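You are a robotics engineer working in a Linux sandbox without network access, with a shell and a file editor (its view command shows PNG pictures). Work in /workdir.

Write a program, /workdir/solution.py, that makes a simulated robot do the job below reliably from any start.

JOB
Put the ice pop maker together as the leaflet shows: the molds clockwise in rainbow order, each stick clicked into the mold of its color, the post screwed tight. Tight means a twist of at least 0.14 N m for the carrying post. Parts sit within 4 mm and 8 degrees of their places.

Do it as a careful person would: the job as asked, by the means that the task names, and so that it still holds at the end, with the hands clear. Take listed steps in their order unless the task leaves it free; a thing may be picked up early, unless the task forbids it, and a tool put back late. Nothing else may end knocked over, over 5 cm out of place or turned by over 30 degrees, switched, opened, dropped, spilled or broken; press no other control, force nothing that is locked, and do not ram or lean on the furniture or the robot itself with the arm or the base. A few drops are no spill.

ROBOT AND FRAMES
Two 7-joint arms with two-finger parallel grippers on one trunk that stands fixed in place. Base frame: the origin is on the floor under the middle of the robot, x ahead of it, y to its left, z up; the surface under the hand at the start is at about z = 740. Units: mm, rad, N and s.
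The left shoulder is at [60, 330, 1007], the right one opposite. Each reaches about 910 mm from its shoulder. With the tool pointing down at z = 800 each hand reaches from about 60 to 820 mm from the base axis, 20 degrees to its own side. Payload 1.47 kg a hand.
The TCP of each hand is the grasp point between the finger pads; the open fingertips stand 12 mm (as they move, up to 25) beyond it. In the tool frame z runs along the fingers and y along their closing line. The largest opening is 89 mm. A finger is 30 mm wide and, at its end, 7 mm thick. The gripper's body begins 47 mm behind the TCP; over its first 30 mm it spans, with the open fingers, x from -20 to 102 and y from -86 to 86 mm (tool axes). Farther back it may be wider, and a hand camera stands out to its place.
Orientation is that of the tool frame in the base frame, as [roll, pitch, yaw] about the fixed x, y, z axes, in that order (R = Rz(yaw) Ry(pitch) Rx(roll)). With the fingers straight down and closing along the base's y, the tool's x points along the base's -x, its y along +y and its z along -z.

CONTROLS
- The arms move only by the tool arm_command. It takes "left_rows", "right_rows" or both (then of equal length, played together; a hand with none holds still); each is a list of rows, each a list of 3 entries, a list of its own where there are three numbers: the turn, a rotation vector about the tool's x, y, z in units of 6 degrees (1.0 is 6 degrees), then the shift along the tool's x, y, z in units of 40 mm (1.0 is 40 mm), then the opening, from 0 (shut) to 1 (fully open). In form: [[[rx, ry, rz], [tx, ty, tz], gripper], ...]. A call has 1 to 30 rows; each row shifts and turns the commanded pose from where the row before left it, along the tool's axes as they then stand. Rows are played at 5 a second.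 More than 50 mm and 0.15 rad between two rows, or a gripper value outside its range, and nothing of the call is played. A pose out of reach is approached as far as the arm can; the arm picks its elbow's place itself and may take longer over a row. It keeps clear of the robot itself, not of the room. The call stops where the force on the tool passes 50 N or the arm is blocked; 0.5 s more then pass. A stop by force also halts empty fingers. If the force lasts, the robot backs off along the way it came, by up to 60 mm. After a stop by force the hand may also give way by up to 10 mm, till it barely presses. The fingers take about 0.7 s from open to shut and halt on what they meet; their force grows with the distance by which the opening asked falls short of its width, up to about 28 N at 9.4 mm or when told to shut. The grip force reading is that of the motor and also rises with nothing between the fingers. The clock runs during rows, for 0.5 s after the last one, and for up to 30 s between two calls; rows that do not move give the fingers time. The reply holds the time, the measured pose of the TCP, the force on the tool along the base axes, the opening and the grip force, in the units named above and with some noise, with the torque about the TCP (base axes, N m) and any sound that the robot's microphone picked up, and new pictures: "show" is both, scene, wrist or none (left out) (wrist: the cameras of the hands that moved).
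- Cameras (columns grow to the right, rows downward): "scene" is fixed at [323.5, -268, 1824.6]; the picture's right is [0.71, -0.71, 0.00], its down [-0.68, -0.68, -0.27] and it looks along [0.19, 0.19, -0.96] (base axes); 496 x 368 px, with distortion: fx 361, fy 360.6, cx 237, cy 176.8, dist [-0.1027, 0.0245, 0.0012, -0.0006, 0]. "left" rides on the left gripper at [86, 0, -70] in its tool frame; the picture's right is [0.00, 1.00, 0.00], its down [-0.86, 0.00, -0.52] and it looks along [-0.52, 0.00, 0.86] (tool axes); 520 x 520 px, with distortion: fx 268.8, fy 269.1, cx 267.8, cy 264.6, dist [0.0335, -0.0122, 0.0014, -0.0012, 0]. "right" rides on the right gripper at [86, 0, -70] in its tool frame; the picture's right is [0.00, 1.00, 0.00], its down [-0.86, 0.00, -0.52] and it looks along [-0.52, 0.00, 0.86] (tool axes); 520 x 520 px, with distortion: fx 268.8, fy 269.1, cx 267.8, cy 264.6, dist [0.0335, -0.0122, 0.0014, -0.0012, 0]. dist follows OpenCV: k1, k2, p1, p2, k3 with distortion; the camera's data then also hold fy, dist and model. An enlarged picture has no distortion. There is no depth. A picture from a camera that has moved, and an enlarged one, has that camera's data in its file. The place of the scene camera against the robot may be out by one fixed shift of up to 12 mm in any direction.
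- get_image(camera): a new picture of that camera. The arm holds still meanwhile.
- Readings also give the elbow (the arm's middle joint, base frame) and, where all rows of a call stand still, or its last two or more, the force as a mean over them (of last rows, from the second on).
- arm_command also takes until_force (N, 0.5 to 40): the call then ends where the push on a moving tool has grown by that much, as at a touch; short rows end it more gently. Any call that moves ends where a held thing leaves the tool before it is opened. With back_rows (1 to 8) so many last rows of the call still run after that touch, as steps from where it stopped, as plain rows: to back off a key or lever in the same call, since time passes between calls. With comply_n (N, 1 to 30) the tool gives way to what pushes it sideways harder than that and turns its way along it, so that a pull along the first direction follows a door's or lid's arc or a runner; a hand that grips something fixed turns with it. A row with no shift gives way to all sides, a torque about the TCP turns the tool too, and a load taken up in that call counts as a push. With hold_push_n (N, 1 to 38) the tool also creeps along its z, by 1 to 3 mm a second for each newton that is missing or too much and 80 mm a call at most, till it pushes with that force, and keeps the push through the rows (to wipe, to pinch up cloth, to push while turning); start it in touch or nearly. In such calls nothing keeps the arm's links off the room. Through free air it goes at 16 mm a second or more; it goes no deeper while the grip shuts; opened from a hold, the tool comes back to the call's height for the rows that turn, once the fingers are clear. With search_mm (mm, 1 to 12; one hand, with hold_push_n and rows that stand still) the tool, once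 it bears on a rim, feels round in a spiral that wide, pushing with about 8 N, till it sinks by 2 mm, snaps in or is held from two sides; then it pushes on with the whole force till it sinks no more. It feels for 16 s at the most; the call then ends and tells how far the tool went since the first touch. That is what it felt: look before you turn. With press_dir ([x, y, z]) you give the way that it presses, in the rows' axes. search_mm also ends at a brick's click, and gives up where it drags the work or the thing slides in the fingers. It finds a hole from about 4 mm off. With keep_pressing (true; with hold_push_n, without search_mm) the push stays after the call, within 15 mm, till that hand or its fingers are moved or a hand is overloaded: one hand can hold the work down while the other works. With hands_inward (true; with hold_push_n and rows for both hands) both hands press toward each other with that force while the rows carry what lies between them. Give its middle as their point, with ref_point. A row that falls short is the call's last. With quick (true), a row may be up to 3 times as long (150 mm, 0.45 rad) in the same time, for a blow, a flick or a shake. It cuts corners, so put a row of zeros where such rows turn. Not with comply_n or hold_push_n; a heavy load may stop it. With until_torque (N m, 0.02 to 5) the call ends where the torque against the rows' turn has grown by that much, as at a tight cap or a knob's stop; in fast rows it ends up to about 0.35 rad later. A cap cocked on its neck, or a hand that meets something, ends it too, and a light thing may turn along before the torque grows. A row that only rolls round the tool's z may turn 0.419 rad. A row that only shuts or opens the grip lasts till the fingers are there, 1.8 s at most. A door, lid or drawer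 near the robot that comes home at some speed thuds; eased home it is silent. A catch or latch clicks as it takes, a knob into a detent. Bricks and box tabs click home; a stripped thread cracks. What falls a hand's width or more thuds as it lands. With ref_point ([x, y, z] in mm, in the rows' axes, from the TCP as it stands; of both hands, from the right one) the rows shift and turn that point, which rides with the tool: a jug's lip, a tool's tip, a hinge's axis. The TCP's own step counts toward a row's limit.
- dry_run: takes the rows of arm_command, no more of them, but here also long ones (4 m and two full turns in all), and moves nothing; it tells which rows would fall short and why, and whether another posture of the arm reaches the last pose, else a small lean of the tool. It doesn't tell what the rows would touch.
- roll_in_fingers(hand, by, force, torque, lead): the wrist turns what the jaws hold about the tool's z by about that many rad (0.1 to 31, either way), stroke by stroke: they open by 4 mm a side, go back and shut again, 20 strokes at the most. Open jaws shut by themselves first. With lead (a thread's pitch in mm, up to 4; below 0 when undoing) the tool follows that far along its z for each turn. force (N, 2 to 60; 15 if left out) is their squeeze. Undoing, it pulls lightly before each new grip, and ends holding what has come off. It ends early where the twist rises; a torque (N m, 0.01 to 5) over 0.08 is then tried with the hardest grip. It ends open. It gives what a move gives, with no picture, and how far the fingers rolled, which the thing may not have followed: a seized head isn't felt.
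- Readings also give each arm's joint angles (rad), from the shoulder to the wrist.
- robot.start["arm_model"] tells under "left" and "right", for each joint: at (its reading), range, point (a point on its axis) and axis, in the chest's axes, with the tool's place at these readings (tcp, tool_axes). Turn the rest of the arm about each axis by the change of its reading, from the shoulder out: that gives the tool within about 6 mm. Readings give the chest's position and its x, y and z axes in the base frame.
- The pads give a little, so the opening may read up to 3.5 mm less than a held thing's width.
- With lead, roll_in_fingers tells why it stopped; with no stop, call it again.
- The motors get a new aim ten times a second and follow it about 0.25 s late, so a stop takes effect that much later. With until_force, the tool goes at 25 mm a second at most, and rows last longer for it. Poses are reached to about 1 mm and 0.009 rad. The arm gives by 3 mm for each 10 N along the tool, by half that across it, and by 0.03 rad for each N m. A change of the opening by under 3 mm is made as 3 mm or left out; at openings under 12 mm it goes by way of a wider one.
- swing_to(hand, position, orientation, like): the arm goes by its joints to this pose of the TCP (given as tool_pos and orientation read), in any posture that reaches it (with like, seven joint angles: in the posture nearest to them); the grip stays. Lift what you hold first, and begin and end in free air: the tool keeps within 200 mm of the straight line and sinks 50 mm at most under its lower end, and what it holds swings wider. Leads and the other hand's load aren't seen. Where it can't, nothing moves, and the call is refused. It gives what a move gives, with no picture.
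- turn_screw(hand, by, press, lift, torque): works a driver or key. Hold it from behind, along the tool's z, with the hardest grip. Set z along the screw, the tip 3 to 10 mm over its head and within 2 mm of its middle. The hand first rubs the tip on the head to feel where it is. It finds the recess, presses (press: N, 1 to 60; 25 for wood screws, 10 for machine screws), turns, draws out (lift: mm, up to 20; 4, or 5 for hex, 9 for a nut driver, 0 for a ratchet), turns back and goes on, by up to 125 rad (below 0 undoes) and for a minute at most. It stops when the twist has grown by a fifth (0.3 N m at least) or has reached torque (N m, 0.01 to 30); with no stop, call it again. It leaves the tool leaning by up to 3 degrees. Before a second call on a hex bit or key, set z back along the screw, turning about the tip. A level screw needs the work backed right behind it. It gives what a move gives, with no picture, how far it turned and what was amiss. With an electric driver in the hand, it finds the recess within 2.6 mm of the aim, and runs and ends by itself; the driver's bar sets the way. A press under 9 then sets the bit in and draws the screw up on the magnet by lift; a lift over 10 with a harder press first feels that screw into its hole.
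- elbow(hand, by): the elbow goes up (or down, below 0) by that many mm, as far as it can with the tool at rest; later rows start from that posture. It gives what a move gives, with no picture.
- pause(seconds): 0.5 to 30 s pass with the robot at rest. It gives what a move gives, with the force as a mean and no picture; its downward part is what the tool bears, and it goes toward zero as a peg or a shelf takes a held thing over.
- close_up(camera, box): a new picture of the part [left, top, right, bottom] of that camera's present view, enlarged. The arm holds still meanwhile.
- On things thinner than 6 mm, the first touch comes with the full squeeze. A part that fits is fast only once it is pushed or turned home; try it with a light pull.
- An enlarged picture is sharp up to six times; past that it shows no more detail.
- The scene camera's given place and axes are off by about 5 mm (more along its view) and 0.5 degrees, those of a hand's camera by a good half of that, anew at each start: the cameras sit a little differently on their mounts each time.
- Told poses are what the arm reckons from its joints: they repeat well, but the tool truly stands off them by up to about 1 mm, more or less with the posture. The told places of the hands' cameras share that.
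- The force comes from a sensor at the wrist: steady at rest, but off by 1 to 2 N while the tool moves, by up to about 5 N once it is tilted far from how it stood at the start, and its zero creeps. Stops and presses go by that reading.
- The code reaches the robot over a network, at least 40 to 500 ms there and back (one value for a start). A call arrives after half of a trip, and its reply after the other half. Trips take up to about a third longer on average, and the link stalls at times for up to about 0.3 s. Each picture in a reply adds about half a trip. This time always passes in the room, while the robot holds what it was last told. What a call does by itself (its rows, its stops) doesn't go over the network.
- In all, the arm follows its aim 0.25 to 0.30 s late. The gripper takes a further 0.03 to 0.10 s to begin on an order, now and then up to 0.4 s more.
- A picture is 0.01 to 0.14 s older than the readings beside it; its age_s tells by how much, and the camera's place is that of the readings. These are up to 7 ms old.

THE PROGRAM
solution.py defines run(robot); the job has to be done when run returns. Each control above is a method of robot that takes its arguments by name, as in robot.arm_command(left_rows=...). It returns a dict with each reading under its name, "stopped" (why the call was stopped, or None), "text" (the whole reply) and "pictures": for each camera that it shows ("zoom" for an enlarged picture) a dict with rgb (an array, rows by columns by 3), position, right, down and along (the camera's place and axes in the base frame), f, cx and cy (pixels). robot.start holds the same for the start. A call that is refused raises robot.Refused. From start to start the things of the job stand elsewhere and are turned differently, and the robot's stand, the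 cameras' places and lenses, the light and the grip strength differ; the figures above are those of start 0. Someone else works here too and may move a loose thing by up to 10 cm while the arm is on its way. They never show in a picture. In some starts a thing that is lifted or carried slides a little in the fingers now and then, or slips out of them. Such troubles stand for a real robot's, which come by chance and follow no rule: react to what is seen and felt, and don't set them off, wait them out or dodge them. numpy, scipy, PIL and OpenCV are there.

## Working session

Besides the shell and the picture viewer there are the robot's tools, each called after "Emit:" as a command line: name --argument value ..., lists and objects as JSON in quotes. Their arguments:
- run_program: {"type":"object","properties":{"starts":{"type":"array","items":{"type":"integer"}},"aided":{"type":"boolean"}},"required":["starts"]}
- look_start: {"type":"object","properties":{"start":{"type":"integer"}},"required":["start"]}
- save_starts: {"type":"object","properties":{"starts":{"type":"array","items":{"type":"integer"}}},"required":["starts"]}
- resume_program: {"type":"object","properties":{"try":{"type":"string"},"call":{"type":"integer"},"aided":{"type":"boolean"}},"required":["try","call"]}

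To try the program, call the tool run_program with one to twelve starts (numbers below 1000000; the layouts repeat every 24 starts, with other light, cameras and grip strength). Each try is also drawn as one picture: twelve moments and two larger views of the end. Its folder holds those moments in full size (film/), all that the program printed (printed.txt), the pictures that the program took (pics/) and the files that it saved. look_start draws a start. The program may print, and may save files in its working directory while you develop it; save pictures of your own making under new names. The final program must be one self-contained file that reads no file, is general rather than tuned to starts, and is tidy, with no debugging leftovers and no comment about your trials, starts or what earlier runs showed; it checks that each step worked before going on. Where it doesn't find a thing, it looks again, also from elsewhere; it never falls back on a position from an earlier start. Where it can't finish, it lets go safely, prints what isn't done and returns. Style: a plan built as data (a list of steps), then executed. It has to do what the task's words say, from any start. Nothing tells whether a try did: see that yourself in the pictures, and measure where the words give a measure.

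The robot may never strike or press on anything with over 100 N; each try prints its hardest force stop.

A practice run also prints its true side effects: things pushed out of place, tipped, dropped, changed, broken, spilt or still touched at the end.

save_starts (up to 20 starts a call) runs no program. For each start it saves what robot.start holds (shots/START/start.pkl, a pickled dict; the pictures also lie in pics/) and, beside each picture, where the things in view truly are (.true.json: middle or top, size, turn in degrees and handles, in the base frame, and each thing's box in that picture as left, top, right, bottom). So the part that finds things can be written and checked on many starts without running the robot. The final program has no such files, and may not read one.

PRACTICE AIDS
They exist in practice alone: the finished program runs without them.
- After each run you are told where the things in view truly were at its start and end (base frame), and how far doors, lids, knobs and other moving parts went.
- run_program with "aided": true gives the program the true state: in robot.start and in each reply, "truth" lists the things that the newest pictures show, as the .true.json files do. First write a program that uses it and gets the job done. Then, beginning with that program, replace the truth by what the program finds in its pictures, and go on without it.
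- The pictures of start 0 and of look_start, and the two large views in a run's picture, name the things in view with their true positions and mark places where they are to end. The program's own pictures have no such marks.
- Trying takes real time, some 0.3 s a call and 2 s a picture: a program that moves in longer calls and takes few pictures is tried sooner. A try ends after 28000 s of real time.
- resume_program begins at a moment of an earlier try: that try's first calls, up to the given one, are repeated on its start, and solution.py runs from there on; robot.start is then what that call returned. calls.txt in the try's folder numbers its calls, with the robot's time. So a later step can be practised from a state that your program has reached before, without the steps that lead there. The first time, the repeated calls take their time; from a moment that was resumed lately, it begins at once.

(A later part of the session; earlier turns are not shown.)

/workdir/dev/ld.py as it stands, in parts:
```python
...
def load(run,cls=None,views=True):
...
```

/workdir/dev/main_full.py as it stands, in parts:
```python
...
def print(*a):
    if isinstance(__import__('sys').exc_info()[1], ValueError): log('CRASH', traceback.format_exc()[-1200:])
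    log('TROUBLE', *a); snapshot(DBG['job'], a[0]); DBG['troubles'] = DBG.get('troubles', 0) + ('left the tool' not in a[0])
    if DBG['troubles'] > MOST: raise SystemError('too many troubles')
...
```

Emit:
run_program --starts '[1008,1009,1010,1011,1012,1013,1014,1015]'

```text
start 1008: the program ran to its end; ended at 1340 s after 616 calls; force stops 0; side effects: none; picture: runs/037_start1008/film.png
truly, at the start (base frame, mm): ice pop stand middle [557.0, -67.0, 757.0], turned 28.0 degrees; red mold middle [623.0, 294.0, 789.0], turned 47.0 degrees; orange mold middle [711.0, 93.0, 789.0], turned 96.0 degrees; yellow mold middle [553.0, 309.0, 789.0], turned -15.0 degrees; green mold middle [653.0, 122.0, 789.0], turned -143.0 degrees; blue mold middle [585.0, 228.0, 789.0], turned 159.0 degrees; red stick middle [521.0, -337.0, 757.0], turned -141.0 degrees; orange stick middle [755.0, -440.0, 760.0], turned 125.0 degrees; yellow stick middle [555.0, -419.0, 765.0], turned -144.0 degrees; green stick middle [738.0, -337.0, 765.0], turned -25.0 degrees; blue stick middle [653.0, -432.0, 765.0], turned -140.0 degrees; carrying post middle [753.0, 199.0, 759.0], turned 18.0 degrees; stick board middle [643.0, -328.0, 774.0], turned -93.0 degrees; mold board middle [638.0, 207.0, 750.0], turned -90.0 degrees
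truly, at the end (base frame, mm): ice pop stand middle [511.0, -81.0, 757.0], turned 27.0 degrees; red mold middle [564.0, -108.0, 788.0], turned 63.0 degrees; orange mold middle [502.0, -139.0, 788.0], turned 172.0 degrees; yellow mold middle [452.0, -91.0, 788.0], turned -81.0 degrees; green mold middle [484.0, -29.0, 788.0], turned 27.0 degrees; blue mold middle [551.0, -40.0, 788.0], turned -45.0 degrees; red stick middle [564.0, -108.0, 823.0], turned 62.0 degrees; orange stick middle [502.0, -139.0, 823.0], turned -9.0 degrees; yellow stick middle [452.0, -91.0, 823.0], turned -81.0 degrees; green stick middle [484.0, -29.0, 823.0], turned -153.0 degrees; blue stick middle [551.0, -40.0, 823.0], turned 135.0 degrees; carrying post middle [511.0, -81.0, 834.0], turned 174.0 degrees
put the green mold in its pocket: the green mold slipped out of the left hand

start 1009: the program ran to its end; ended at 1276 s after 578 calls; force stops 0; side effects: none; picture: runs/037_start1009/film.png
truly, at the start (base frame, mm): ice pop stand middle [575.0, -75.0, 757.0], turned 70.0 degrees; red mold middle [575.0, 387.0, 752.0], turned -1.0 degrees; orange mold middle [553.0, 270.0, 789.0], turned 5.0 degrees; yellow mold middle [614.0, 311.0, 789.0], turned -121.0 degrees; green mold middle [699.0, 140.0, 789.0], turned -2.0 degrees; blue mold middle [480.0, 209.0, 752.0], turned -124.0 degrees; red stick middle [496.0, -399.0, 757.0], turned -45.0 degrees; orange stick middle [654.0, -436.0, 765.0], turned -151.0 degrees; yellow stick middle [513.0, -328.0, 757.0], turned 102.0 degrees; green stick middle [635.0, -274.0, 765.0], turned -8.0 degrees; blue stick middle [522.0, -246.0, 765.0], turned -147.0 degrees; carrying post middle [750.0, 337.0, 754.0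], turned -135.0 degrees; stick board middle [641.0, -329.0, 774.0], turned -89.0 degrees; mold board middle [631.0, 200.0, 750.0], turned -88.0 degrees
truly, at the end (base frame, mm): ice pop stand middle [511.0, -46.0, 757.0], turned 70.0 degrees; red mold middle [568.0, -31.0, 788.0], turned -74.0 degrees; orange mold middle [543.0, -95.0, 788.0], turned -146.0 degrees; yellow mold middle [473.0, -93.0, 788.0], turned -38.0 degrees; green mold middle [456.0, -26.0, 788.0], turned 70.0 degrees; blue mold middle [512.0, 13.0, 788.0], turned -2.0 degrees; red stick middle [568.0, -31.0, 823.0], turned 105.0 degrees; orange stick middle [543.0, -95.0, 823.0], turned 36.0 degrees; yellow stick middle [473.0, -93.0, 823.0], turned -38.0 degrees; green stick middle [456.0, -26.0, 823.0], turned -111.0 degrees; blue stick middle [512.0, 13.0, 823.0], turned 179.0 degrees; carrying post middle [511.0, -46.0, 834.0], turned 141.0 degrees; stick board middle [641.0, -329.0, 774.0], turned -89.0 degrees
put the blue mold in its pocket: the blue mold is not where it was

start 1010: the program ran to its end; ended at 1101 s after 571 calls; force stops 0; side effects: none; picture: runs/037_start1010/film.png
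truly, at the start (base frame, mm): ice pop stand middle [613.0, -42.0, 757.0], turned -90.0 degrees; red mold middle [602.0, 175.0, 789.0], turned -37.0 degrees; orange mold middle [481.0, 22.0, 780.0], turned 19.0 degrees; yellow mold middle [619.0, 383.0, 752.0], turned -174.0 degrees; green mold middle [636.0, 231.0, 789.0], turned -1.0 degrees; blue mold middle [487.0, 203.0, 752.0], turned 106.0 degrees; red stick middle [508.0, -381.0, 761.0], turned 39.0 degrees; orange stick middle [635.0, -267.0, 765.0], turned -36.0 degrees; yellow stick middle [506.0, -289.0, 757.0], turned -53.0 degrees; green stick middle [702.0, -167.0, 757.0], turned -164.0 degrees; blue stick middle [764.0, -343.0, 757.0], turned 2.0 degrees; carrying post middle [712.0, 230.0, 763.0], turned -103.0 degrees; stick board middle [635.0, -297.0, 774.0], turned -90.0 degrees; mold board middle [638.0, 207.0, 750.0], turned -90.0 degrees
truly, at the end (base frame, mm): ice pop stand middle [610.0, -25.0, 757.0], turned -105.0 degrees; red mold middle [667.0, -41.0, 788.0], turned 75.0 degrees; orange mold middle [613.0, -84.0, 788.0], turned 3.0 degrees; yellow mold middle [554.0, -46.0, 788.0], turned -70.0 degrees; green mold middle [572.0, 20.0, 788.0], turned 39.0 degrees; blue mold middle [643.0, 25.0, 788.0], turned -33.0 degrees; red stick middle [667.0, -41.0, 823.0], turned 76.0 degrees; orange stick middle [613.0, -84.0, 823.0], turned 2.0 degrees; yellow stick middle [554.0, -46.0, 823.0], turned -69.0 degrees; green stick middle [572.0, 20.0, 823.0], turned -140.0 degrees; blue stick middle [643.0, 25.0, 823.0], turned 147.0 degrees; carrying post middle [610.0, -25.0, 834.0], turned 175.0 degrees; stick board middle [635.0, -297.0, 774.0], turned -90.0 degrees

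start 1011: the program ran to its end; ended at 1367 s after 623 calls; force stops 0; side effects: none; picture: runs/037_start1011/film.png
truly, at the start (base frame, mm): ice pop stand middle [506.0, 5.0, 757.0], turned 87.0 degrees; red mold middle [442.0, 187.0, 752.0], turned -81.0 degrees; orange mold middle [676.0, 141.0, 789.0], turned 114.0 degrees; yellow mold middle [503.0, 333.0, 789.0], turned 168.0 degrees; green mold middle [622.0, 192.0, 789.0], turned -77.0 degrees; blue mold middle [674.0, 316.0, 789.0], turned 25.0 degrees; red stick middle [483.0, -332.0, 766.0], turned -152.0 degrees; orange stick middle [572.0, -343.0, 765.0], turned 174.0 degrees; yellow stick middle [479.0, -211.0, 757.0], turned -57.0 degrees; green stick middle [620.0, -204.0, 801.0], turned -99.0 degrees; blue stick middle [691.0, -313.0, 763.0], turned 159.0 degrees; carrying post middle [549.0, 175.0, 760.0], turned 178.0 degrees; stick board middle [587.0, -260.0, 774.0], turned -99.0 degrees; mold board middle [588.0, 257.0, 750.0], turned -90.0 degrees
truly, at the end (base frame, mm): ice pop stand middle [490.0, 60.0, 757.0], turned 96.0 degrees; red mold middle [533.0, 100.0, 788.0], turned 132.0 degrees; orange mold middle [540.0, 30.0, 788.0], turned 60.0 degrees; yellow mold middle [478.0, 2.0, 788.0], turned -12.0 degrees; green mold middle [431.0, 53.0, 788.0], turned -84.0 degrees; blue mold middle [465.0, 115.0, 788.0], turned -156.0 degrees; red stick middle [533.0, 100.0, 823.0], turned 132.0 degrees; orange stick middle [540.0, 30.0, 823.0], turned 61.0 degrees; yellow stick middle [478.0, 2.0, 823.0], turned -11.0 degrees; green stick middle [431.0, 53.0, 823.0], turned 97.0 degrees; blue stick middle [465.0, 115.0, 823.0], turned -155.0 degrees;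 carrying post middle [490.0, 60.0, 834.0], turned 111.0 degrees; stick board middle [587.0, -260.0, 774.0], turned -99.0 degrees; mold board middle [587.0, 264.0, 750.0], turned -92.0 degrees
put the red mold in its pocket: the red mold is not where it was
put the yellow mold in its pocket: the yellow mold slipped out of the left hand
getting the hands free: the left arm was stopped: stopped (left hand): the held thing left the tool; the commanded pose is now the measured one
put the yellow mold in its pocket: the yellow mold is not where it was

start 1012: the program ran to its end; ended at 974 s after 537 calls; force stops 0; side effects: none; picture: runs/037_start1012/film.png
truly, at the start (base frame, mm): ice pop stand middle [648.0, -117.0, 757.0], turned -9.0 degrees; red mold middle [631.0, 131.0, 789.0], turned -100.0 degrees; orange mold middle [639.0, 223.0, 789.0], turned 169.0 degrees; yellow mold middle [556.0, 219.0, 789.0], turned -99.0 degrees; green mold middle [542.0, 56.0, 789.0], turned 128.0 degrees; blue mold middle [569.0, 124.0, 789.0], turned -69.0 degrees; red stick middle [517.0, -445.0, 760.0], turned -51.0 degrees; orange stick middle [728.0, -326.0, 765.0], turned -23.0 degrees; yellow stick middle [580.0, -370.0, 803.0], turned -86.0 degrees; green stick middle [576.0, -302.0, 803.0], turned -86.0 degrees; blue stick middle [729.0, -426.0, 766.0], turned 18.0 degrees; carrying post middle [706.0, 203.0, 759.0], turned 22.0 degrees; stick board middle [630.0, -367.0, 774.0], turned -86.0 degrees; mold board middle [611.0, 150.0, 750.0], turned -101.0 degrees
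truly, at the end (base frame, mm): ice pop stand middle [490.0, -102.0, 757.0], turned 19.0 degrees; red mold middle [536.0, -66.0, 788.0], turned -53.0 degrees; orange mold middle [539.0, -136.0, 788.0], turned 56.0 degrees; yellow mold middle [473.0, -158.0, 788.0], turned 163.0 degrees; green mold middle [432.0, -102.0, 788.0], turned -89.0 degrees; blue mold middle [471.0, -46.0, 788.0], turned 19.0 degrees; red stick middle [536.0, -66.0, 823.0], turned 128.0 degrees; orange stick middle [539.0, -136.0, 823.0], turned 56.0 degrees; yellow stick middle [473.0, -158.0, 823.0], turned 163.0 degrees; green stick middle [432.0, -102.0, 823.0], turned 90.0 degrees; blue stick middle [471.0, -46.0, 823.0], turned -160.0 degrees; carrying post middle [490.0, -102.0, 834.0], turned -44.0 degrees; stick board middle [630.0, -367.0, 774.0], turned -86.0 degrees
screw the post tight: the post slipped out of the left hand

start 1013: the program ran to its end; ended at 1090 s after 554 calls; force stops 0; side effects: none; picture: runs/037_start1013/film.png
truly, at the start (base frame, mm): ice pop stand middle [652.0, 63.0, 757.0], turned -95.0 degrees; red mold middle [638.0, 307.0, 789.0], turned 119.0 degrees; orange mold middle [686.0, 202.0, 789.0], turned 109.0 degrees; yellow mold middle [716.0, 388.0, 789.0], turned -169.0 degrees; green mold middle [640.0, 496.0, 752.0], turned 3.0 degrees; blue mold middle [818.0, 153.0, 752.0], turned -136.0 degrees; red stick middle [565.0, -208.0, 758.0], turned 57.0 degrees; orange stick middle [689.0, -102.0, 765.0], turned -31.0 degrees; yellow stick middle [638.0, -203.0, 803.0], turned -90.0 degrees; green stick middle [659.0, -345.0, 762.0], turned -73.0 degrees; blue stick middle [779.0, -228.0, 765.0], turned 0.0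 degrees; carrying post middle [839.0, 399.0, 754.0], turned 4.0 degrees; stick board middle [688.0, -203.0, 774.0], turned -90.0 degrees
truly, at the end (base frame, mm): ice pop stand middle [490.0, 110.0, 757.0], turned -95.0 degrees; red mold middle [548.0, 105.0, 788.0], turned 84.0 degrees; orange mold middle [503.0, 53.0, 788.0], turned 13.0 degrees; yellow mold middle [438.0, 79.0, 788.0], turned -59.0 degrees; green mold middle [445.0, 150.0, 788.0], turned 49.0 degrees; blue mold middle [513.0, 164.0, 788.0], turned -24.0 degrees; red stick middle [548.0, 105.0, 823.0], turned 84.0 degrees; orange stick middle [503.0, 53.0, 823.0], turned 12.0 degrees; yellow stick middle [438.0, 79.0, 823.0], turned 121.0 degrees; green stick middle [445.0, 150.0, 823.0], turned -131.0 degrees; blue stick middle [513.0, 164.0, 823.0], turned 156.0 degrees; carrying post middle [490.0, 110.0, 834.0], turned 2.0 degrees

start 1014: the program ran to its end; ended at 1197 s after 601 calls; force stops 0; side effects: none; picture: runs/037_start1014/film.png
truly, at the start (base frame, mm): ice pop stand middle [528.0, -35.0, 757.0], turned -84.0 degrees; red mold middle [638.0, 260.0, 789.0], turned -104.0 degrees; orange mold middle [590.0, 203.0, 789.0], turned 88.0 degrees; yellow mold middle [573.0, 313.0, 789.0], turned 131.0 degrees; green mold middle [727.0, 134.0, 764.0], turned -96.0 degrees; blue mold middle [538.0, 207.0, 789.0], turned -2.0 degrees; red stick middle [461.0, -337.0, 757.0], turned 63.0 degrees; orange stick middle [588.0, -389.0, 765.0], turned 145.0 degrees; yellow stick middle [538.0, -303.0, 803.0], turned -90.0 degrees; green stick middle [593.0, -198.0, 765.0], turned 147.0 degrees; blue stick middle [461.0, -238.0, 761.0], turned 168.0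 degrees; carrying post middle [693.0, 300.0, 758.0], turned 140.0 degrees; stick board middle [588.0, -303.0, 774.0], turned -90.0 degrees; mold board middle [588.0, 207.0, 750.0], turned -90.0 degrees
truly, at the end (base frame, mm): ice pop stand middle [528.0, -33.0, 757.0], turned -56.0 degrees; red mold middle [576.0, 0.0, 788.0], turned -56.0 degrees; orange mold middle [574.0, -70.0, 788.0], turned 52.0 degrees; yellow mold middle [507.0, -89.0, 788.0], turned 160.0 degrees; green mold middle [468.0, -31.0, 788.0], turned 88.0 degrees; blue mold middle [511.0, 24.0, 788.0], turned -164.0 degrees; red stick middle [576.0, 0.0, 823.0], turned 123.0 degrees; orange stick middle [574.0, -70.0, 823.0], turned 52.0 degrees; yellow stick middle [507.0, -89.0, 823.0], turned 160.0 degrees; green stick middle [468.0, -31.0, 823.0], turned -92.0 degrees; blue stick middle [511.0, 24.0, 823.0], turned -166.0 degrees; carrying post middle [528.0, -33.0, 834.0], turned -149.0 degrees; stick board middle [588.0, -303.0, 774.0], turned -90.0 degrees; mold board middle [588.0, 207.0, 750.0], turned -90.0 degrees
put the blue mold in its pocket: the left arm was stopped: stopped (left hand): the held thing left the tool; the commanded pose is now the measured one

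start 1015: the program ran to its end; ended at 1137 s after 630 calls; force stops 0; side effects: none; picture: runs/037_start1015/film.png
truly, at the start (base frame, mm): ice pop stand middle [509.0, 2.0, 757.0], turned 117.0 degrees; red mold middle [745.0, 320.0, 759.0], turned -99.0 degrees; orange mold middle [433.0, 190.0, 752.0], turned 127.0 degrees; yellow mold middle [421.0, 406.0, 752.0], turned 76.0 degrees; green mold middle [573.0, 451.0, 761.0], turned 92.0 degrees; blue mold middle [677.0, 197.0, 789.0], turned -142.0 degrees; red stick middle [464.0, -214.0, 760.0], turned -127.0 degrees; orange stick middle [586.0, -306.0, 785.0], turned -89.0 degrees; yellow stick middle [451.0, -285.0, 760.0], turned -156.0 degrees; green stick middle [597.0, -170.0, 765.0], turned -176.0 degrees; blue stick middle [715.0, -242.0, 760.0], turned 151.0 degrees; carrying post middle [627.0, 361.0, 759.0], turned -21.0 degrees; stick board middle [588.0, -253.0, 774.0], turned -90.0 degrees; mold board middle [588.0, 257.0, 750.0], turned -90.0 degrees
truly, at the end (base frame, mm): ice pop stand middle [477.0, 28.0, 757.0], turned 97.0 degrees; red mold middle [528.0, 0.0, 788.0], turned -119.0 degrees; orange mold middle [465.0, -29.0, 788.0], turned 169.0 degrees; yellow mold middle [418.0, 21.0, 788.0], turned 97.0 degrees; green mold middle [451.0, 81.0, 788.0], turned 25.0 degrees; blue mold middle [521.0, 68.0, 788.0], turned -47.0 degrees; red stick middle [528.0, 0.0, 823.0], turned 62.0 degrees; orange stick middle [465.0, -29.0, 823.0], turned -10.0 degrees; yellow stick middle [418.0, 21.0, 823.0], turned -83.0 degrees; green stick middle [451.0, 81.0, 823.0], turned -153.0 degrees; blue stick middle [521.0, 68.0, 823.0], turned 133.0 degrees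; carrying post middle [477.0, 28.0, 834.0], turned -142.0 degrees; stick board middle [588.0, -253.0, 774.0], turned -90.0 degrees; mold board middle [588.0, 257.0, 750.0], turned -90.0 degrees
put the yellow mold in its pocket: the stand is not where it was
click the yellow stick into its mold: the stand is not where it was
```

Emit:
run_program --starts '[1016,1017,1018,1019,1020,1021,1022,1023]'

```text
start 1016: the program ran to its end; ended at 1180 s after 637 calls; force stops 0; side effects: none; picture: runs/038_start1016/film.png
truly, at the start (base frame, mm): ice pop stand middle [635.0, -8.0, 757.0], turned -92.0 degrees; red mold middle [668.0, 154.0, 789.0], turned -154.0 degrees; orange mold middle [530.0, 135.0, 752.0], turned -90.0 degrees; yellow mold middle [740.0, 169.0, 789.0], turned -25.0 degrees; green mold middle [540.0, 246.0, 752.0], turned -104.0 degrees; blue mold middle [824.0, 407.0, 761.0], turned -57.0 degrees; red stick middle [596.0, -389.0, 764.0], turned 17.0 degrees; orange stick middle [804.0, -224.0, 761.0], turned -25.0 degrees; yellow stick middle [599.0, -269.0, 765.0], turned -19.0 degrees; green stick middle [689.0, -194.0, 765.0], turned -7.0 degrees; blue stick middle [782.0, -333.0, 765.0], turned 157.0 degrees; carrying post middle [774.0, 264.0, 759.0], turned 34.0 degrees; stick board middle [690.0, -257.0, 774.0], turned -85.0 degrees
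truly, at the end (base frame, mm): ice pop stand middle [510.0, -36.0, 757.0], turned -120.0 degrees; red mold middle [559.0, -66.0, 788.0], turned -120.0 degrees; orange mold middle [496.0, -95.0, 788.0], turned -13.0 degrees; yellow mold middle [451.0, -41.0, 788.0], turned -84.0 degrees; green mold middle [486.0, 18.0, 788.0], turned -156.0 degrees; blue mold middle [553.0, 3.0, 788.0], turned -48.0 degrees; red stick middle [559.0, -66.0, 823.0], turned 59.0 degrees; orange stick middle [496.0, -95.0, 823.0], turned -12.0 degrees; yellow stick middle [451.0, -41.0, 823.0], turned -83.0 degrees; green stick middle [486.0, 18.0, 823.0], turned -155.0 degrees; blue stick middle [553.0, 3.0, 823.0], turned 132.0 degrees; carrying post middle [510.0, -36.0, 834.0], turned -96.0 degrees
put the green mold in its pocket: the green mold is not where it was

start 1017: the program ran to its end; ended at 1160 s after 615 calls; force stops 0; side effects: none; picture: runs/038_start1017/film.png
truly, at the start (base frame, mm): ice pop stand middle [636.0, -101.0, 757.0], turned 160.0 degrees; red mold middle [485.0, 153.0, 761.0], turned -178.0 degrees; orange mold middle [599.0, 114.0, 789.0], turned -133.0 degrees; yellow mold middle [488.0, 280.0, 752.0], turned -100.0 degrees; green mold middle [544.0, 55.0, 789.0], turned 166.0 degrees; blue mold middle [783.0, 120.0, 752.0], turned 89.0 degrees; red stick middle [536.0, -437.0, 765.0], turned 31.0 degrees; orange stick middle [645.0, -468.0, 765.0], turned -139.0 degrees; yellow stick middle [516.0, -339.0, 757.0], turned -104.0 degrees; green stick middle [732.0, -293.0, 765.0], turned 173.0 degrees; blue stick middle [646.0, -311.0, 765.0], turned -5.0 degrees; carrying post middle [727.0, 46.0, 759.0], turned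 17.0 degrees; stick board middle [638.0, -353.0, 774.0], turned -90.0 degrees; mold board middle [638.0, 157.0, 750.0], turned -90.0 degrees
truly, at the end (base frame, mm): ice pop stand middle [490.0, -91.0, 757.0], turned 161.0 degrees; red mold middle [538.0, -57.0, 788.0], turned -56.0 degrees; orange mold middle [538.0, -126.0, 788.0], turned -128.0 degrees; yellow mold middle [470.0, -147.0, 788.0], turned -19.0 degrees; green mold middle [431.0, -89.0, 788.0], turned 88.0 degrees; blue mold middle [473.0, -34.0, 788.0], turned 17.0 degrees; red stick middle [538.0, -57.0, 823.0], turned 123.0 degrees; orange stick middle [538.0, -126.0, 823.0], turned 52.0 degrees; yellow stick middle [470.0, -147.0, 823.0], turned -17.0 degrees; green stick middle [431.0, -89.0, 823.0], turned -91.0 degrees; blue stick middle [473.0, -34.0, 823.0], turned -165.0 degrees; carrying post middle [490.0, -91.0, 834.0], turned -52.0 degrees; stick board middle [638.0, -353.0, 774.0], turned -90.0 degrees
screw the post tight: the left hand touched something on its way

start 1018: the program ran to its end; ended at 943 s after 536 calls; force stops 0; side effects: none; picture: runs/038_start1018/film.png
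truly, at the start (base frame, mm): ice pop stand middle [645.0, 10.0, 757.0], turned -5.0 degrees; red mold middle [658.0, 186.0, 789.0], turned 85.0 degrees; orange mold middle [478.0, 171.0, 752.0], turned 102.0 degrees; yellow mold middle [564.0, 306.0, 789.0], turned -124.0 degrees; green mold middle [714.0, 187.0, 789.0], turned 66.0 degrees; blue mold middle [714.0, 265.0, 789.0], turned 53.0 degrees; red stick middle [539.0, -353.0, 765.0], turned 163.0 degrees; orange stick middle [529.0, -142.0, 757.0], turned -123.0 degrees; yellow stick middle [505.0, -246.0, 757.0], turned 125.0 degrees; green stick middle [765.0, -322.0, 765.0], turned -6.0 degrees; blue stick middle [628.0, -365.0, 765.0], turned 168.0 degrees; carrying post middle [582.0, 241.0, 758.0], turned 167.0 degrees; stick board middle [638.0, -253.0, 774.0], turned -90.0 degrees
truly, at the end (base frame, mm): ice pop stand middle [550.0, 23.0, 757.0], turned 9.0 degrees; red mold middle [602.0, 49.0, 788.0], turned 117.0 degrees; orange mold middle [591.0, -18.0, 788.0], turned -135.0 degrees; yellow mold middle [522.0, -29.0, 788.0], turned 153.0 degrees; green mold middle [491.0, 32.0, 788.0], turned -99.0 degrees; blue mold middle [540.0, 82.0, 788.0], turned -171.0 degrees; red stick middle [602.0, 49.0, 823.0], turned 119.0 degrees; orange stick middle [591.0, -18.0, 823.0], turned 46.0 degrees; yellow stick middle [522.0, -29.0, 823.0], turned -28.0 degrees; green stick middle [491.0, 32.0, 823.0], turned -100.0 degrees; blue stick middle [540.0, 82.0, 823.0], turned -172.0 degrees; carrying post middle [550.0, 23.0, 834.0], turned -37.0 degrees

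start 1019: the program ran to its end; ended at 1319 s after 623 calls; force stops 0; side effects: none; picture: runs/038_start1019/film.png
truly, at the start (base frame, mm): ice pop stand middle [538.0, 52.0, 757.0], turned -168.0 degrees; red mold middle [749.0, 105.0, 761.0], turned -74.0 degrees; orange mold middle [488.0, 196.0, 761.0], turned -162.0 degrees; yellow mold middle [571.0, 487.0, 752.0], turned 9.0 degrees; green mold middle [713.0, 322.0, 789.0], turned 137.0 degrees; blue mold middle [602.0, 325.0, 789.0], turned -106.0 degrees; red stick middle [516.0, -223.0, 765.0], turned -156.0 degrees; orange stick middle [757.0, -322.0, 760.0], turned 18.0 degrees; yellow stick middle [500.0, -310.0, 760.0], turned -10.0 degrees; green stick middle [520.0, -114.0, 763.0], turned -157.0 degrees; blue stick middle [638.0, -194.0, 765.0], turned -155.0 degrees; carrying post middle [536.0, 331.0, 759.0], turned 158.0 degrees; stick board middle [638.0, -203.0, 774.0], turned -90.0 degrees; mold board middle [638.0, 307.0, 750.0], turned -90.0 degrees
truly, at the end (base frame, mm): ice pop stand middle [532.0, 49.0, 757.0], turned 164.0 degrees; red mold middle [581.0, 16.0, 788.0], turned -123.0 degrees; orange mold middle [515.0, -7.0, 788.0], turned 164.0 degrees; yellow mold middle [472.0, 48.0, 788.0], turned 92.0 degrees; green mold middle [511.0, 105.0, 788.0], turned -160.0 degrees; blue mold middle [578.0, 85.0, 788.0], turned -52.0 degrees; red stick middle [581.0, 16.0, 823.0], turned 58.0 degrees; orange stick middle [515.0, -7.0, 823.0], turned -18.0 degrees; yellow stick middle [472.0, 48.0, 823.0], turned -89.0 degrees; green stick middle [511.0, 105.0, 823.0], turned -160.0 degrees; blue stick middle [578.0, 85.0, 823.0], turned 127.0 degrees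; carrying post middle [532.0, 49.0, 834.0], turned 138.0 degrees
screw the post tight: the left hand touched something on its way

start 1020: the program ran to its end; ended at 1066 s after 598 calls; force stops 0; side effects: none; picture: runs/038_start1020/film.png
truly, at the start (base frame, mm): ice pop stand middle [584.0, 44.0, 757.0], turned 92.0 degrees; red mold middle [806.0, 346.0, 752.0], turned -100.0 degrees; orange mold middle [558.0, 236.0, 789.0], turned -146.0 degrees; yellow mold middle [649.0, 202.0, 789.0], turned -162.0 degrees; green mold middle [735.0, 196.0, 789.0], turned 14.0 degrees; blue mold middle [664.0, 292.0, 789.0], turned 150.0 degrees; red stick middle [502.0, -306.0, 757.0], turned 48.0 degrees; orange stick middle [749.0, -224.0, 764.0], turned 117.0 degrees; yellow stick middle [544.0, -177.0, 765.0], turned -180.0 degrees; green stick middle [642.0, -171.0, 765.0], turned -8.0 degrees; blue stick middle [636.0, -296.0, 785.0], turned -93.0 degrees; carrying post middle [680.0, 361.0, 763.0], turned 127.0 degrees; stick board middle [638.0, -203.0, 774.0], turned -90.0 degrees
truly, at the end (base frame, mm): ice pop stand middle [511.0, 44.0, 757.0], turned 93.0 degrees; red mold middle [560.0, 12.0, 788.0], turned -123.0 degrees; orange mold middle [495.0, -13.0, 788.0], turned 165.0 degrees; yellow mold middle [451.0, 41.0, 788.0], turned -87.0 degrees; green mold middle [491.0, 99.0, 788.0], turned -159.0 degrees; blue mold middle [557.0, 81.0, 788.0], turned -53.0 degrees; red stick middle [560.0, 12.0, 823.0], turned 58.0 degrees; orange stick middle [495.0, -13.0, 823.0], turned -17.0 degrees; yellow stick middle [451.0, 41.0, 823.0], turned -89.0 degrees; green stick middle [491.0, 99.0, 823.0], turned -159.0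 degrees; blue stick middle [557.0, 81.0, 823.0], turned 126.0 degrees; carrying post middle [511.0, 44.0, 834.0], turned 148.0 degrees
put the blue mold in its pocket: the blue mold slipped out of the left hand
click the blue stick into its mold: the right arm was stopped: stopped (right hand): the held thing left the tool; the commanded pose is now the measured one

start 1021: the program ran to its end; ended at 1327 s after 586 calls; force stops 0; side effects: none; picture: runs/038_start1021/film.png
truly, at the start (base frame, mm): ice pop stand middle [635.0, -86.0, 757.0], turned 168.0 degrees; red mold middle [520.0, 188.0, 763.0], turned -129.0 degrees; orange mold middle [646.0, 258.0, 789.0], turned 133.0 degrees; yellow mold middle [795.0, 41.0, 780.0], turned 57.0 degrees; green mold middle [695.0, 68.0, 789.0], turned 84.0 degrees; blue mold middle [731.0, 176.0, 789.0], turned -56.0 degrees; red stick middle [556.0, -433.0, 757.0], turned -150.0 degrees; orange stick middle [571.0, -242.0, 757.0], turned -153.0 degrees; yellow stick middle [569.0, -318.0, 760.0], turned -49.0 degrees; green stick middle [700.0, -311.0, 765.0], turned -20.0 degrees; blue stick middle [643.0, -498.0, 760.0], turned -48.0 degrees; carrying post middle [592.0, 256.0, 756.0], turned -31.0 degrees; mold board middle [690.0, 164.0, 750.0], turned -94.0 degrees; stick board middle [688.0, -353.0, 774.0], turned -90.0 degrees
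truly, at the end (base frame, mm): ice pop stand middle [530.0, -39.0, 757.0], turned 168.0 degrees; red mold middle [581.0, -68.0, 788.0], turned 60.0 degrees; orange mold middle [518.0, -97.0, 788.0], turned -12.0 degrees; yellow mold middle [471.0, -45.0, 788.0], turned 96.0 degrees; green mold middle [506.0, 14.0, 788.0], turned 24.0 degrees; blue mold middle [573.0, 0.0, 788.0], turned 132.0 degrees; red stick middle [581.0, -68.0, 823.0], turned 60.0 degrees; orange stick middle [518.0, -97.0, 823.0], turned -12.0 degrees; yellow stick middle [471.0, -45.0, 823.0], turned -84.0 degrees; green stick middle [506.0, 14.0, 823.0], turned -155.0 degrees; blue stick middle [573.0, 0.0, 823.0], turned 133.0 degrees; carrying post middle [530.0, -39.0, 834.0], turned -3.0 degrees

start 1022: the program ran to its end; ended at 1025 s after 568 calls; force stops 0; side effects: none; picture: runs/038_start1022/film.png
truly, at the start (base frame, mm): ice pop stand middle [685.0, -29.0, 757.0], turned -180.0 degrees; red mold middle [687.0, 230.0, 789.0], turned 135.0 degrees; orange mold middle [594.0, 227.0, 789.0], turned 89.0 degrees; yellow mold middle [825.0, 173.0, 752.0], turned -114.0 degrees; green mold middle [831.0, 255.0, 752.0], turned -91.0 degrees; blue mold middle [679.0, 308.0, 789.0], turned -127.0 degrees; red stick middle [551.0, -331.0, 757.0], turned 165.0 degrees; orange stick middle [662.0, -460.0, 757.0], turned 69.0 degrees; yellow stick middle [547.0, -408.0, 757.0], turned 43.0 degrees; green stick middle [710.0, -267.0, 801.0], turned -88.0 degrees; blue stick middle [768.0, -444.0, 760.0], turned -48.0 degrees; carrying post middle [565.0, 289.0, 759.0], turned -120.0 degrees; stick board middle [688.0, -303.0, 774.0], turned -90.0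 degrees
truly, at the end (base frame, mm): ice pop stand middle [550.0, -36.0, 757.0], turned 179.0 degrees; red mold middle [606.0, -55.0, 788.0], turned -109.0 degrees; orange mold middle [550.0, -95.0, 788.0], turned 0.0 degrees; yellow mold middle [493.0, -53.0, 788.0], turned 107.0 degrees; green mold middle [516.0, 13.0, 788.0], turned 36.0 degrees; blue mold middle [584.0, 11.0, 788.0], turned -37.0 degrees; red stick middle [606.0, -55.0, 823.0], turned 72.0 degrees; orange stick middle [550.0, -95.0, 823.0], turned 0.0 degrees; yellow stick middle [493.0, -53.0, 823.0], turned -72.0 degrees; green stick middle [516.0, 13.0, 823.0], turned 38.0 degrees; blue stick middle [584.0, 11.0, 823.0], turned 144.0 degrees; carrying post middle [550.0, -36.0, 834.0], turned -157.0 degrees
screw the post tight: the stand is not where it was

start 1023: the program ran to its end; ended at 1229 s after 625 calls; force stops 0; side effects: none; picture: runs/038_start1023/film.png
truly, at the start (base frame, mm): ice pop stand middle [651.0, 62.0, 757.0], turned 177.0 degrees; red mold middle [684.0, 358.0, 789.0], turned 152.0 degrees; orange mold middle [475.0, 424.0, 752.0], turned 89.0 degrees; yellow mold middle [794.0, 341.0, 753.0], turned 123.0 degrees; green mold middle [643.0, 486.0, 752.0], turned 17.0 degrees; blue mold middle [602.0, 233.0, 789.0], turned 144.0 degrees; red stick middle [504.0, -270.0, 757.0], turned 7.0 degrees; orange stick middle [765.0, -268.0, 761.0], turned -31.0 degrees; yellow stick middle [588.0, -203.0, 803.0], turned -90.0 degrees; green stick middle [551.0, -112.0, 765.0], turned -31.0 degrees; blue stick middle [639.0, -266.0, 765.0], turned -28.0 degrees; carrying post middle [745.0, 248.0, 759.0], turned 109.0 degrees;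 stick board middle [638.0, -203.0, 774.0], turned -90.0 degrees
truly, at the end (base frame, mm): ice pop stand middle [510.0, 77.0, 757.0], turned 162.0 degrees; red mold middle [558.0, 43.0, 788.0], turned 55.0 degrees; orange mold middle [492.0, 21.0, 788.0], turned 162.0 degrees; yellow mold middle [450.0, 76.0, 788.0], turned -89.0 degrees; green mold middle [491.0, 133.0, 788.0], turned 18.0 degrees; blue mold middle [557.0, 112.0, 788.0], turned -54.0 degrees; red stick middle [558.0, 43.0, 823.0], turned 55.0 degrees; orange stick middle [492.0, 21.0, 823.0], turned -19.0 degrees; yellow stick middle [450.0, 76.0, 823.0], turned 89.0 degrees; green stick middle [491.0, 133.0, 823.0], turned -161.0 degrees; blue stick middle [557.0, 112.0, 823.0], turned 127.0 degrees; carrying post middle [510.0, 77.0, 834.0], turned -121.0 degrees
click the orange stick into its mold: the right arm was stopped: stopped (right hand): the held thing left the tool; the commanded pose is now the measured one
click the green stick into its mold: the right arm was stopped: stopped (right hand): the held thing left the tool; the commanded pose is now the measured one
click the blue stick into its mold: the blue stick is not where it was
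```

```bash
cd /workdir; for s in 1017 1019; do sed -n 40,110p runs/038_start$s/calls.txt | awk '{printf "%s:%s ",$1,substr($4,1,5)} END{print ""}'; ls runs/038_start$s/pics | grep png | sed -n 19,40p | tr '\n' ' '; echo; done; ls runs/038_start1023/film; cmp solution.py dev/bak/final037.py && cmp solution.py runs/038_start1023/solution.py && echo same
```

```text
40:close 41:swing 42:close 43:swing 44:close 45:swing 46:close 47:swing 48:swing 49:close 50:swing 51:swing 52:arm_c 53:get_i 54:arm_c 55:arm_c 56:swing 57:arm_c 58:swing 59:close 60:get_i 61:swing 62:close 63:swing 64:close 65:swing 66:swing 67:close 68:get_i 69:swing 70:close 71:swing 72:swing 73:arm_c 74:get_i 75:arm_c 76:get_i 77:arm_c 78:arm_c 79:arm_c 80:arm_c 81:arm_c 82:arm_c 83:swing 84:close 85:swing 86:arm_c 87:get_i 88:arm_c 89:get_i 90:arm_c 91:arm_c 92:swing 93:swing 94:arm_c 95:close 96:close 97:arm_c 98:arm_c 99:arm_c 100:arm_c 101:arm_c 102:arm_c 103:close 104:close 105:swing 106:swing 107:swing 108:close 109:swing 110:swing 
048_zoom.png 051_zoom.png 053_zoom.png 056_zoom.png 058_zoom.png 062_zoom.png 067_left.png 075_zoom.png 076_left.png 078_zoom.png 081_zoom.png 084_zoom.png 085_right.png 088_zoom.png 092_left.png 095_left.png 104_zoom.png 107_left.png 110_left.png 117_zoom.png 118_zoom.png 126_zoom.png 
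40:close 41:swing 42:close 43:get_i 44:swing 45:close 46:swing 47:close 48:swing 49:close 50:swing 51:arm_c 52:get_i 53:arm_c 54:arm_c 55:swing 56:arm_c 57:swing 58:close 59:swing 60:close 61:swing 62:close 63:get_i 64:swing 65:close 66:swing 67:arm_c 68:get_i 69:arm_c 70:get_i 71:arm_c 72:arm_c 73:arm_c 74:arm_c 75:arm_c 76:arm_c 77:swing 78:close 79:swing 80:arm_c 81:get_i 82:arm_c 83:get_i 84:arm_c 85:arm_c 86:swing 87:swing 88:swing 89:arm_c 90:close 91:close 92:arm_c 93:arm_c 94:arm_c 95:arm_c 96:arm_c 97:arm_c 98:close 99:close 100:swing 101:swing 102:swing 103:close 104:swing 105:swing 106:arm_c 107:get_i 108:arm_c 109:get_i 110:arm_c 
046_zoom.png 049_zoom.png 051_zoom.png 054_zoom.png 055_left.png 057_zoom.png 060_zoom.png 062_zoom.png 066_left.png 073_zoom.png 075_zoom.png 078_zoom.png 079_left.png 081_zoom.png 085_left.png 087_left.png 096_zoom.png 100_left.png 102_left.png 111_zoom.png 112_zoom.png 120_zoom.png 
00_0s.png
01_41s.png
02_68s.png
03_144s.png
04_204s.png
05_317s.png
06_395s.png
07_550s.png
08_758s.png
09_985s.png
10_1092s.png
11_1229s.png
same
```

View /workdir/runs/038_start1023/film.png

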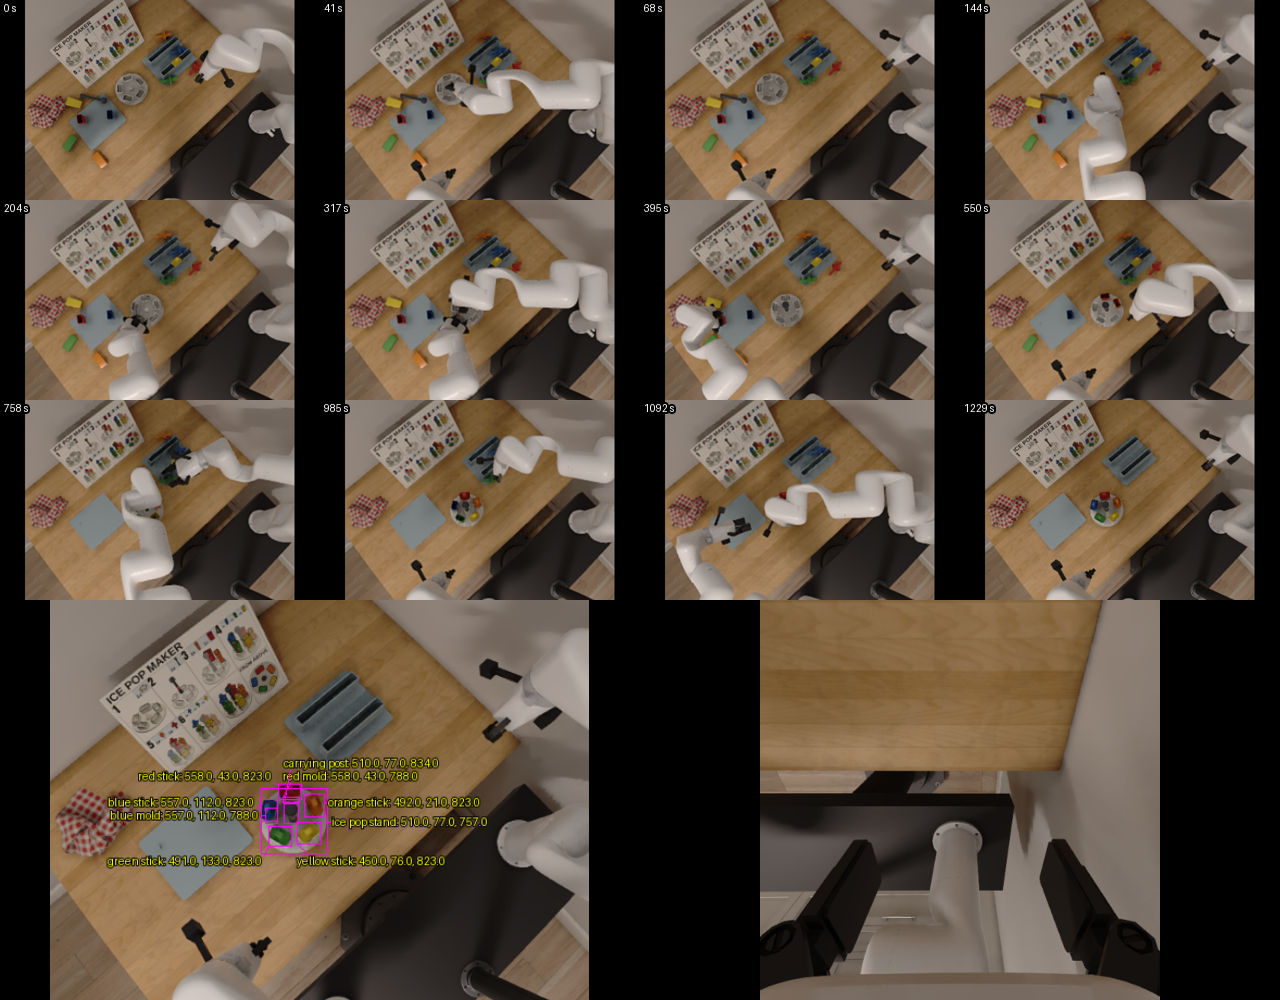

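```bash
cd /workdir; python3 - <<'E'
import cv2,numpy as np,json
rows=[]
for s,names in ((1017,('062_zoom','067_left','075_zoom','076_left','084_zoom','085_right')),(1019,('062_zoom','066_left','073_zoom','075_zoom','078_zoom','079_left'))):
    rows.append(np.hstack([cv2.resize(cv2.imread(f'runs/038_start{s}/pics/{n}.png'),(270,270)) for n in names]))
    for n in names: print(s,n,np.round(json.load(open(f'runs/038_start{s}/pics/{n}.json'))['position']))
cv2.imwrite('v/x.png',np.vstack(rows))
E
```

```text
1017 062_zoom [ 500.   35. 1000.]
1017 067_left [ 659. -101.  919.]
1017 075_zoom [668.  -3. 980.]
1017 076_left [668.  -3. 980.]
1017 084_zoom [499.  34. 999.]
1017 085_right [499.  35. 999.]
1019 062_zoom [402. 188. 999.]
1019 066_left [687.  34. 918.]
1019 073_zoom [624. 337. 978.]
1019 075_zoom [433. 444. 935.]
1019 078_zoom [538. 244. 998.]
1019 079_left [537. 244. 998.]
```

View /workdir/v/x.png

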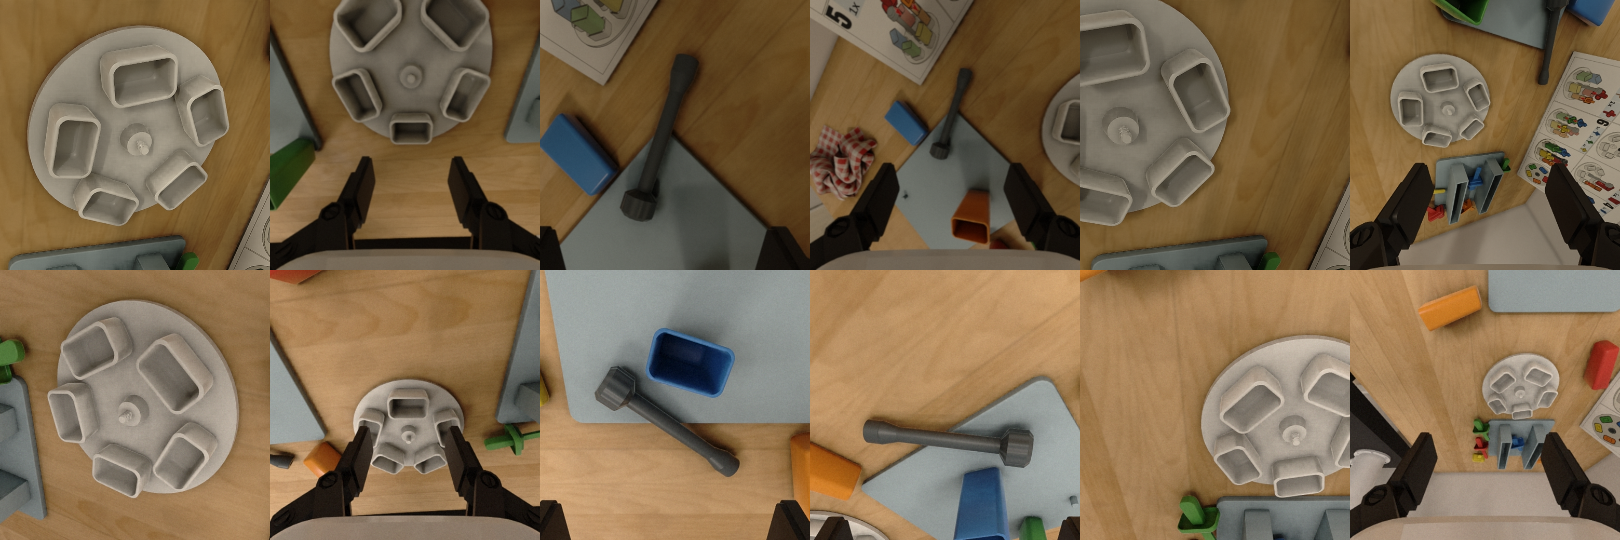

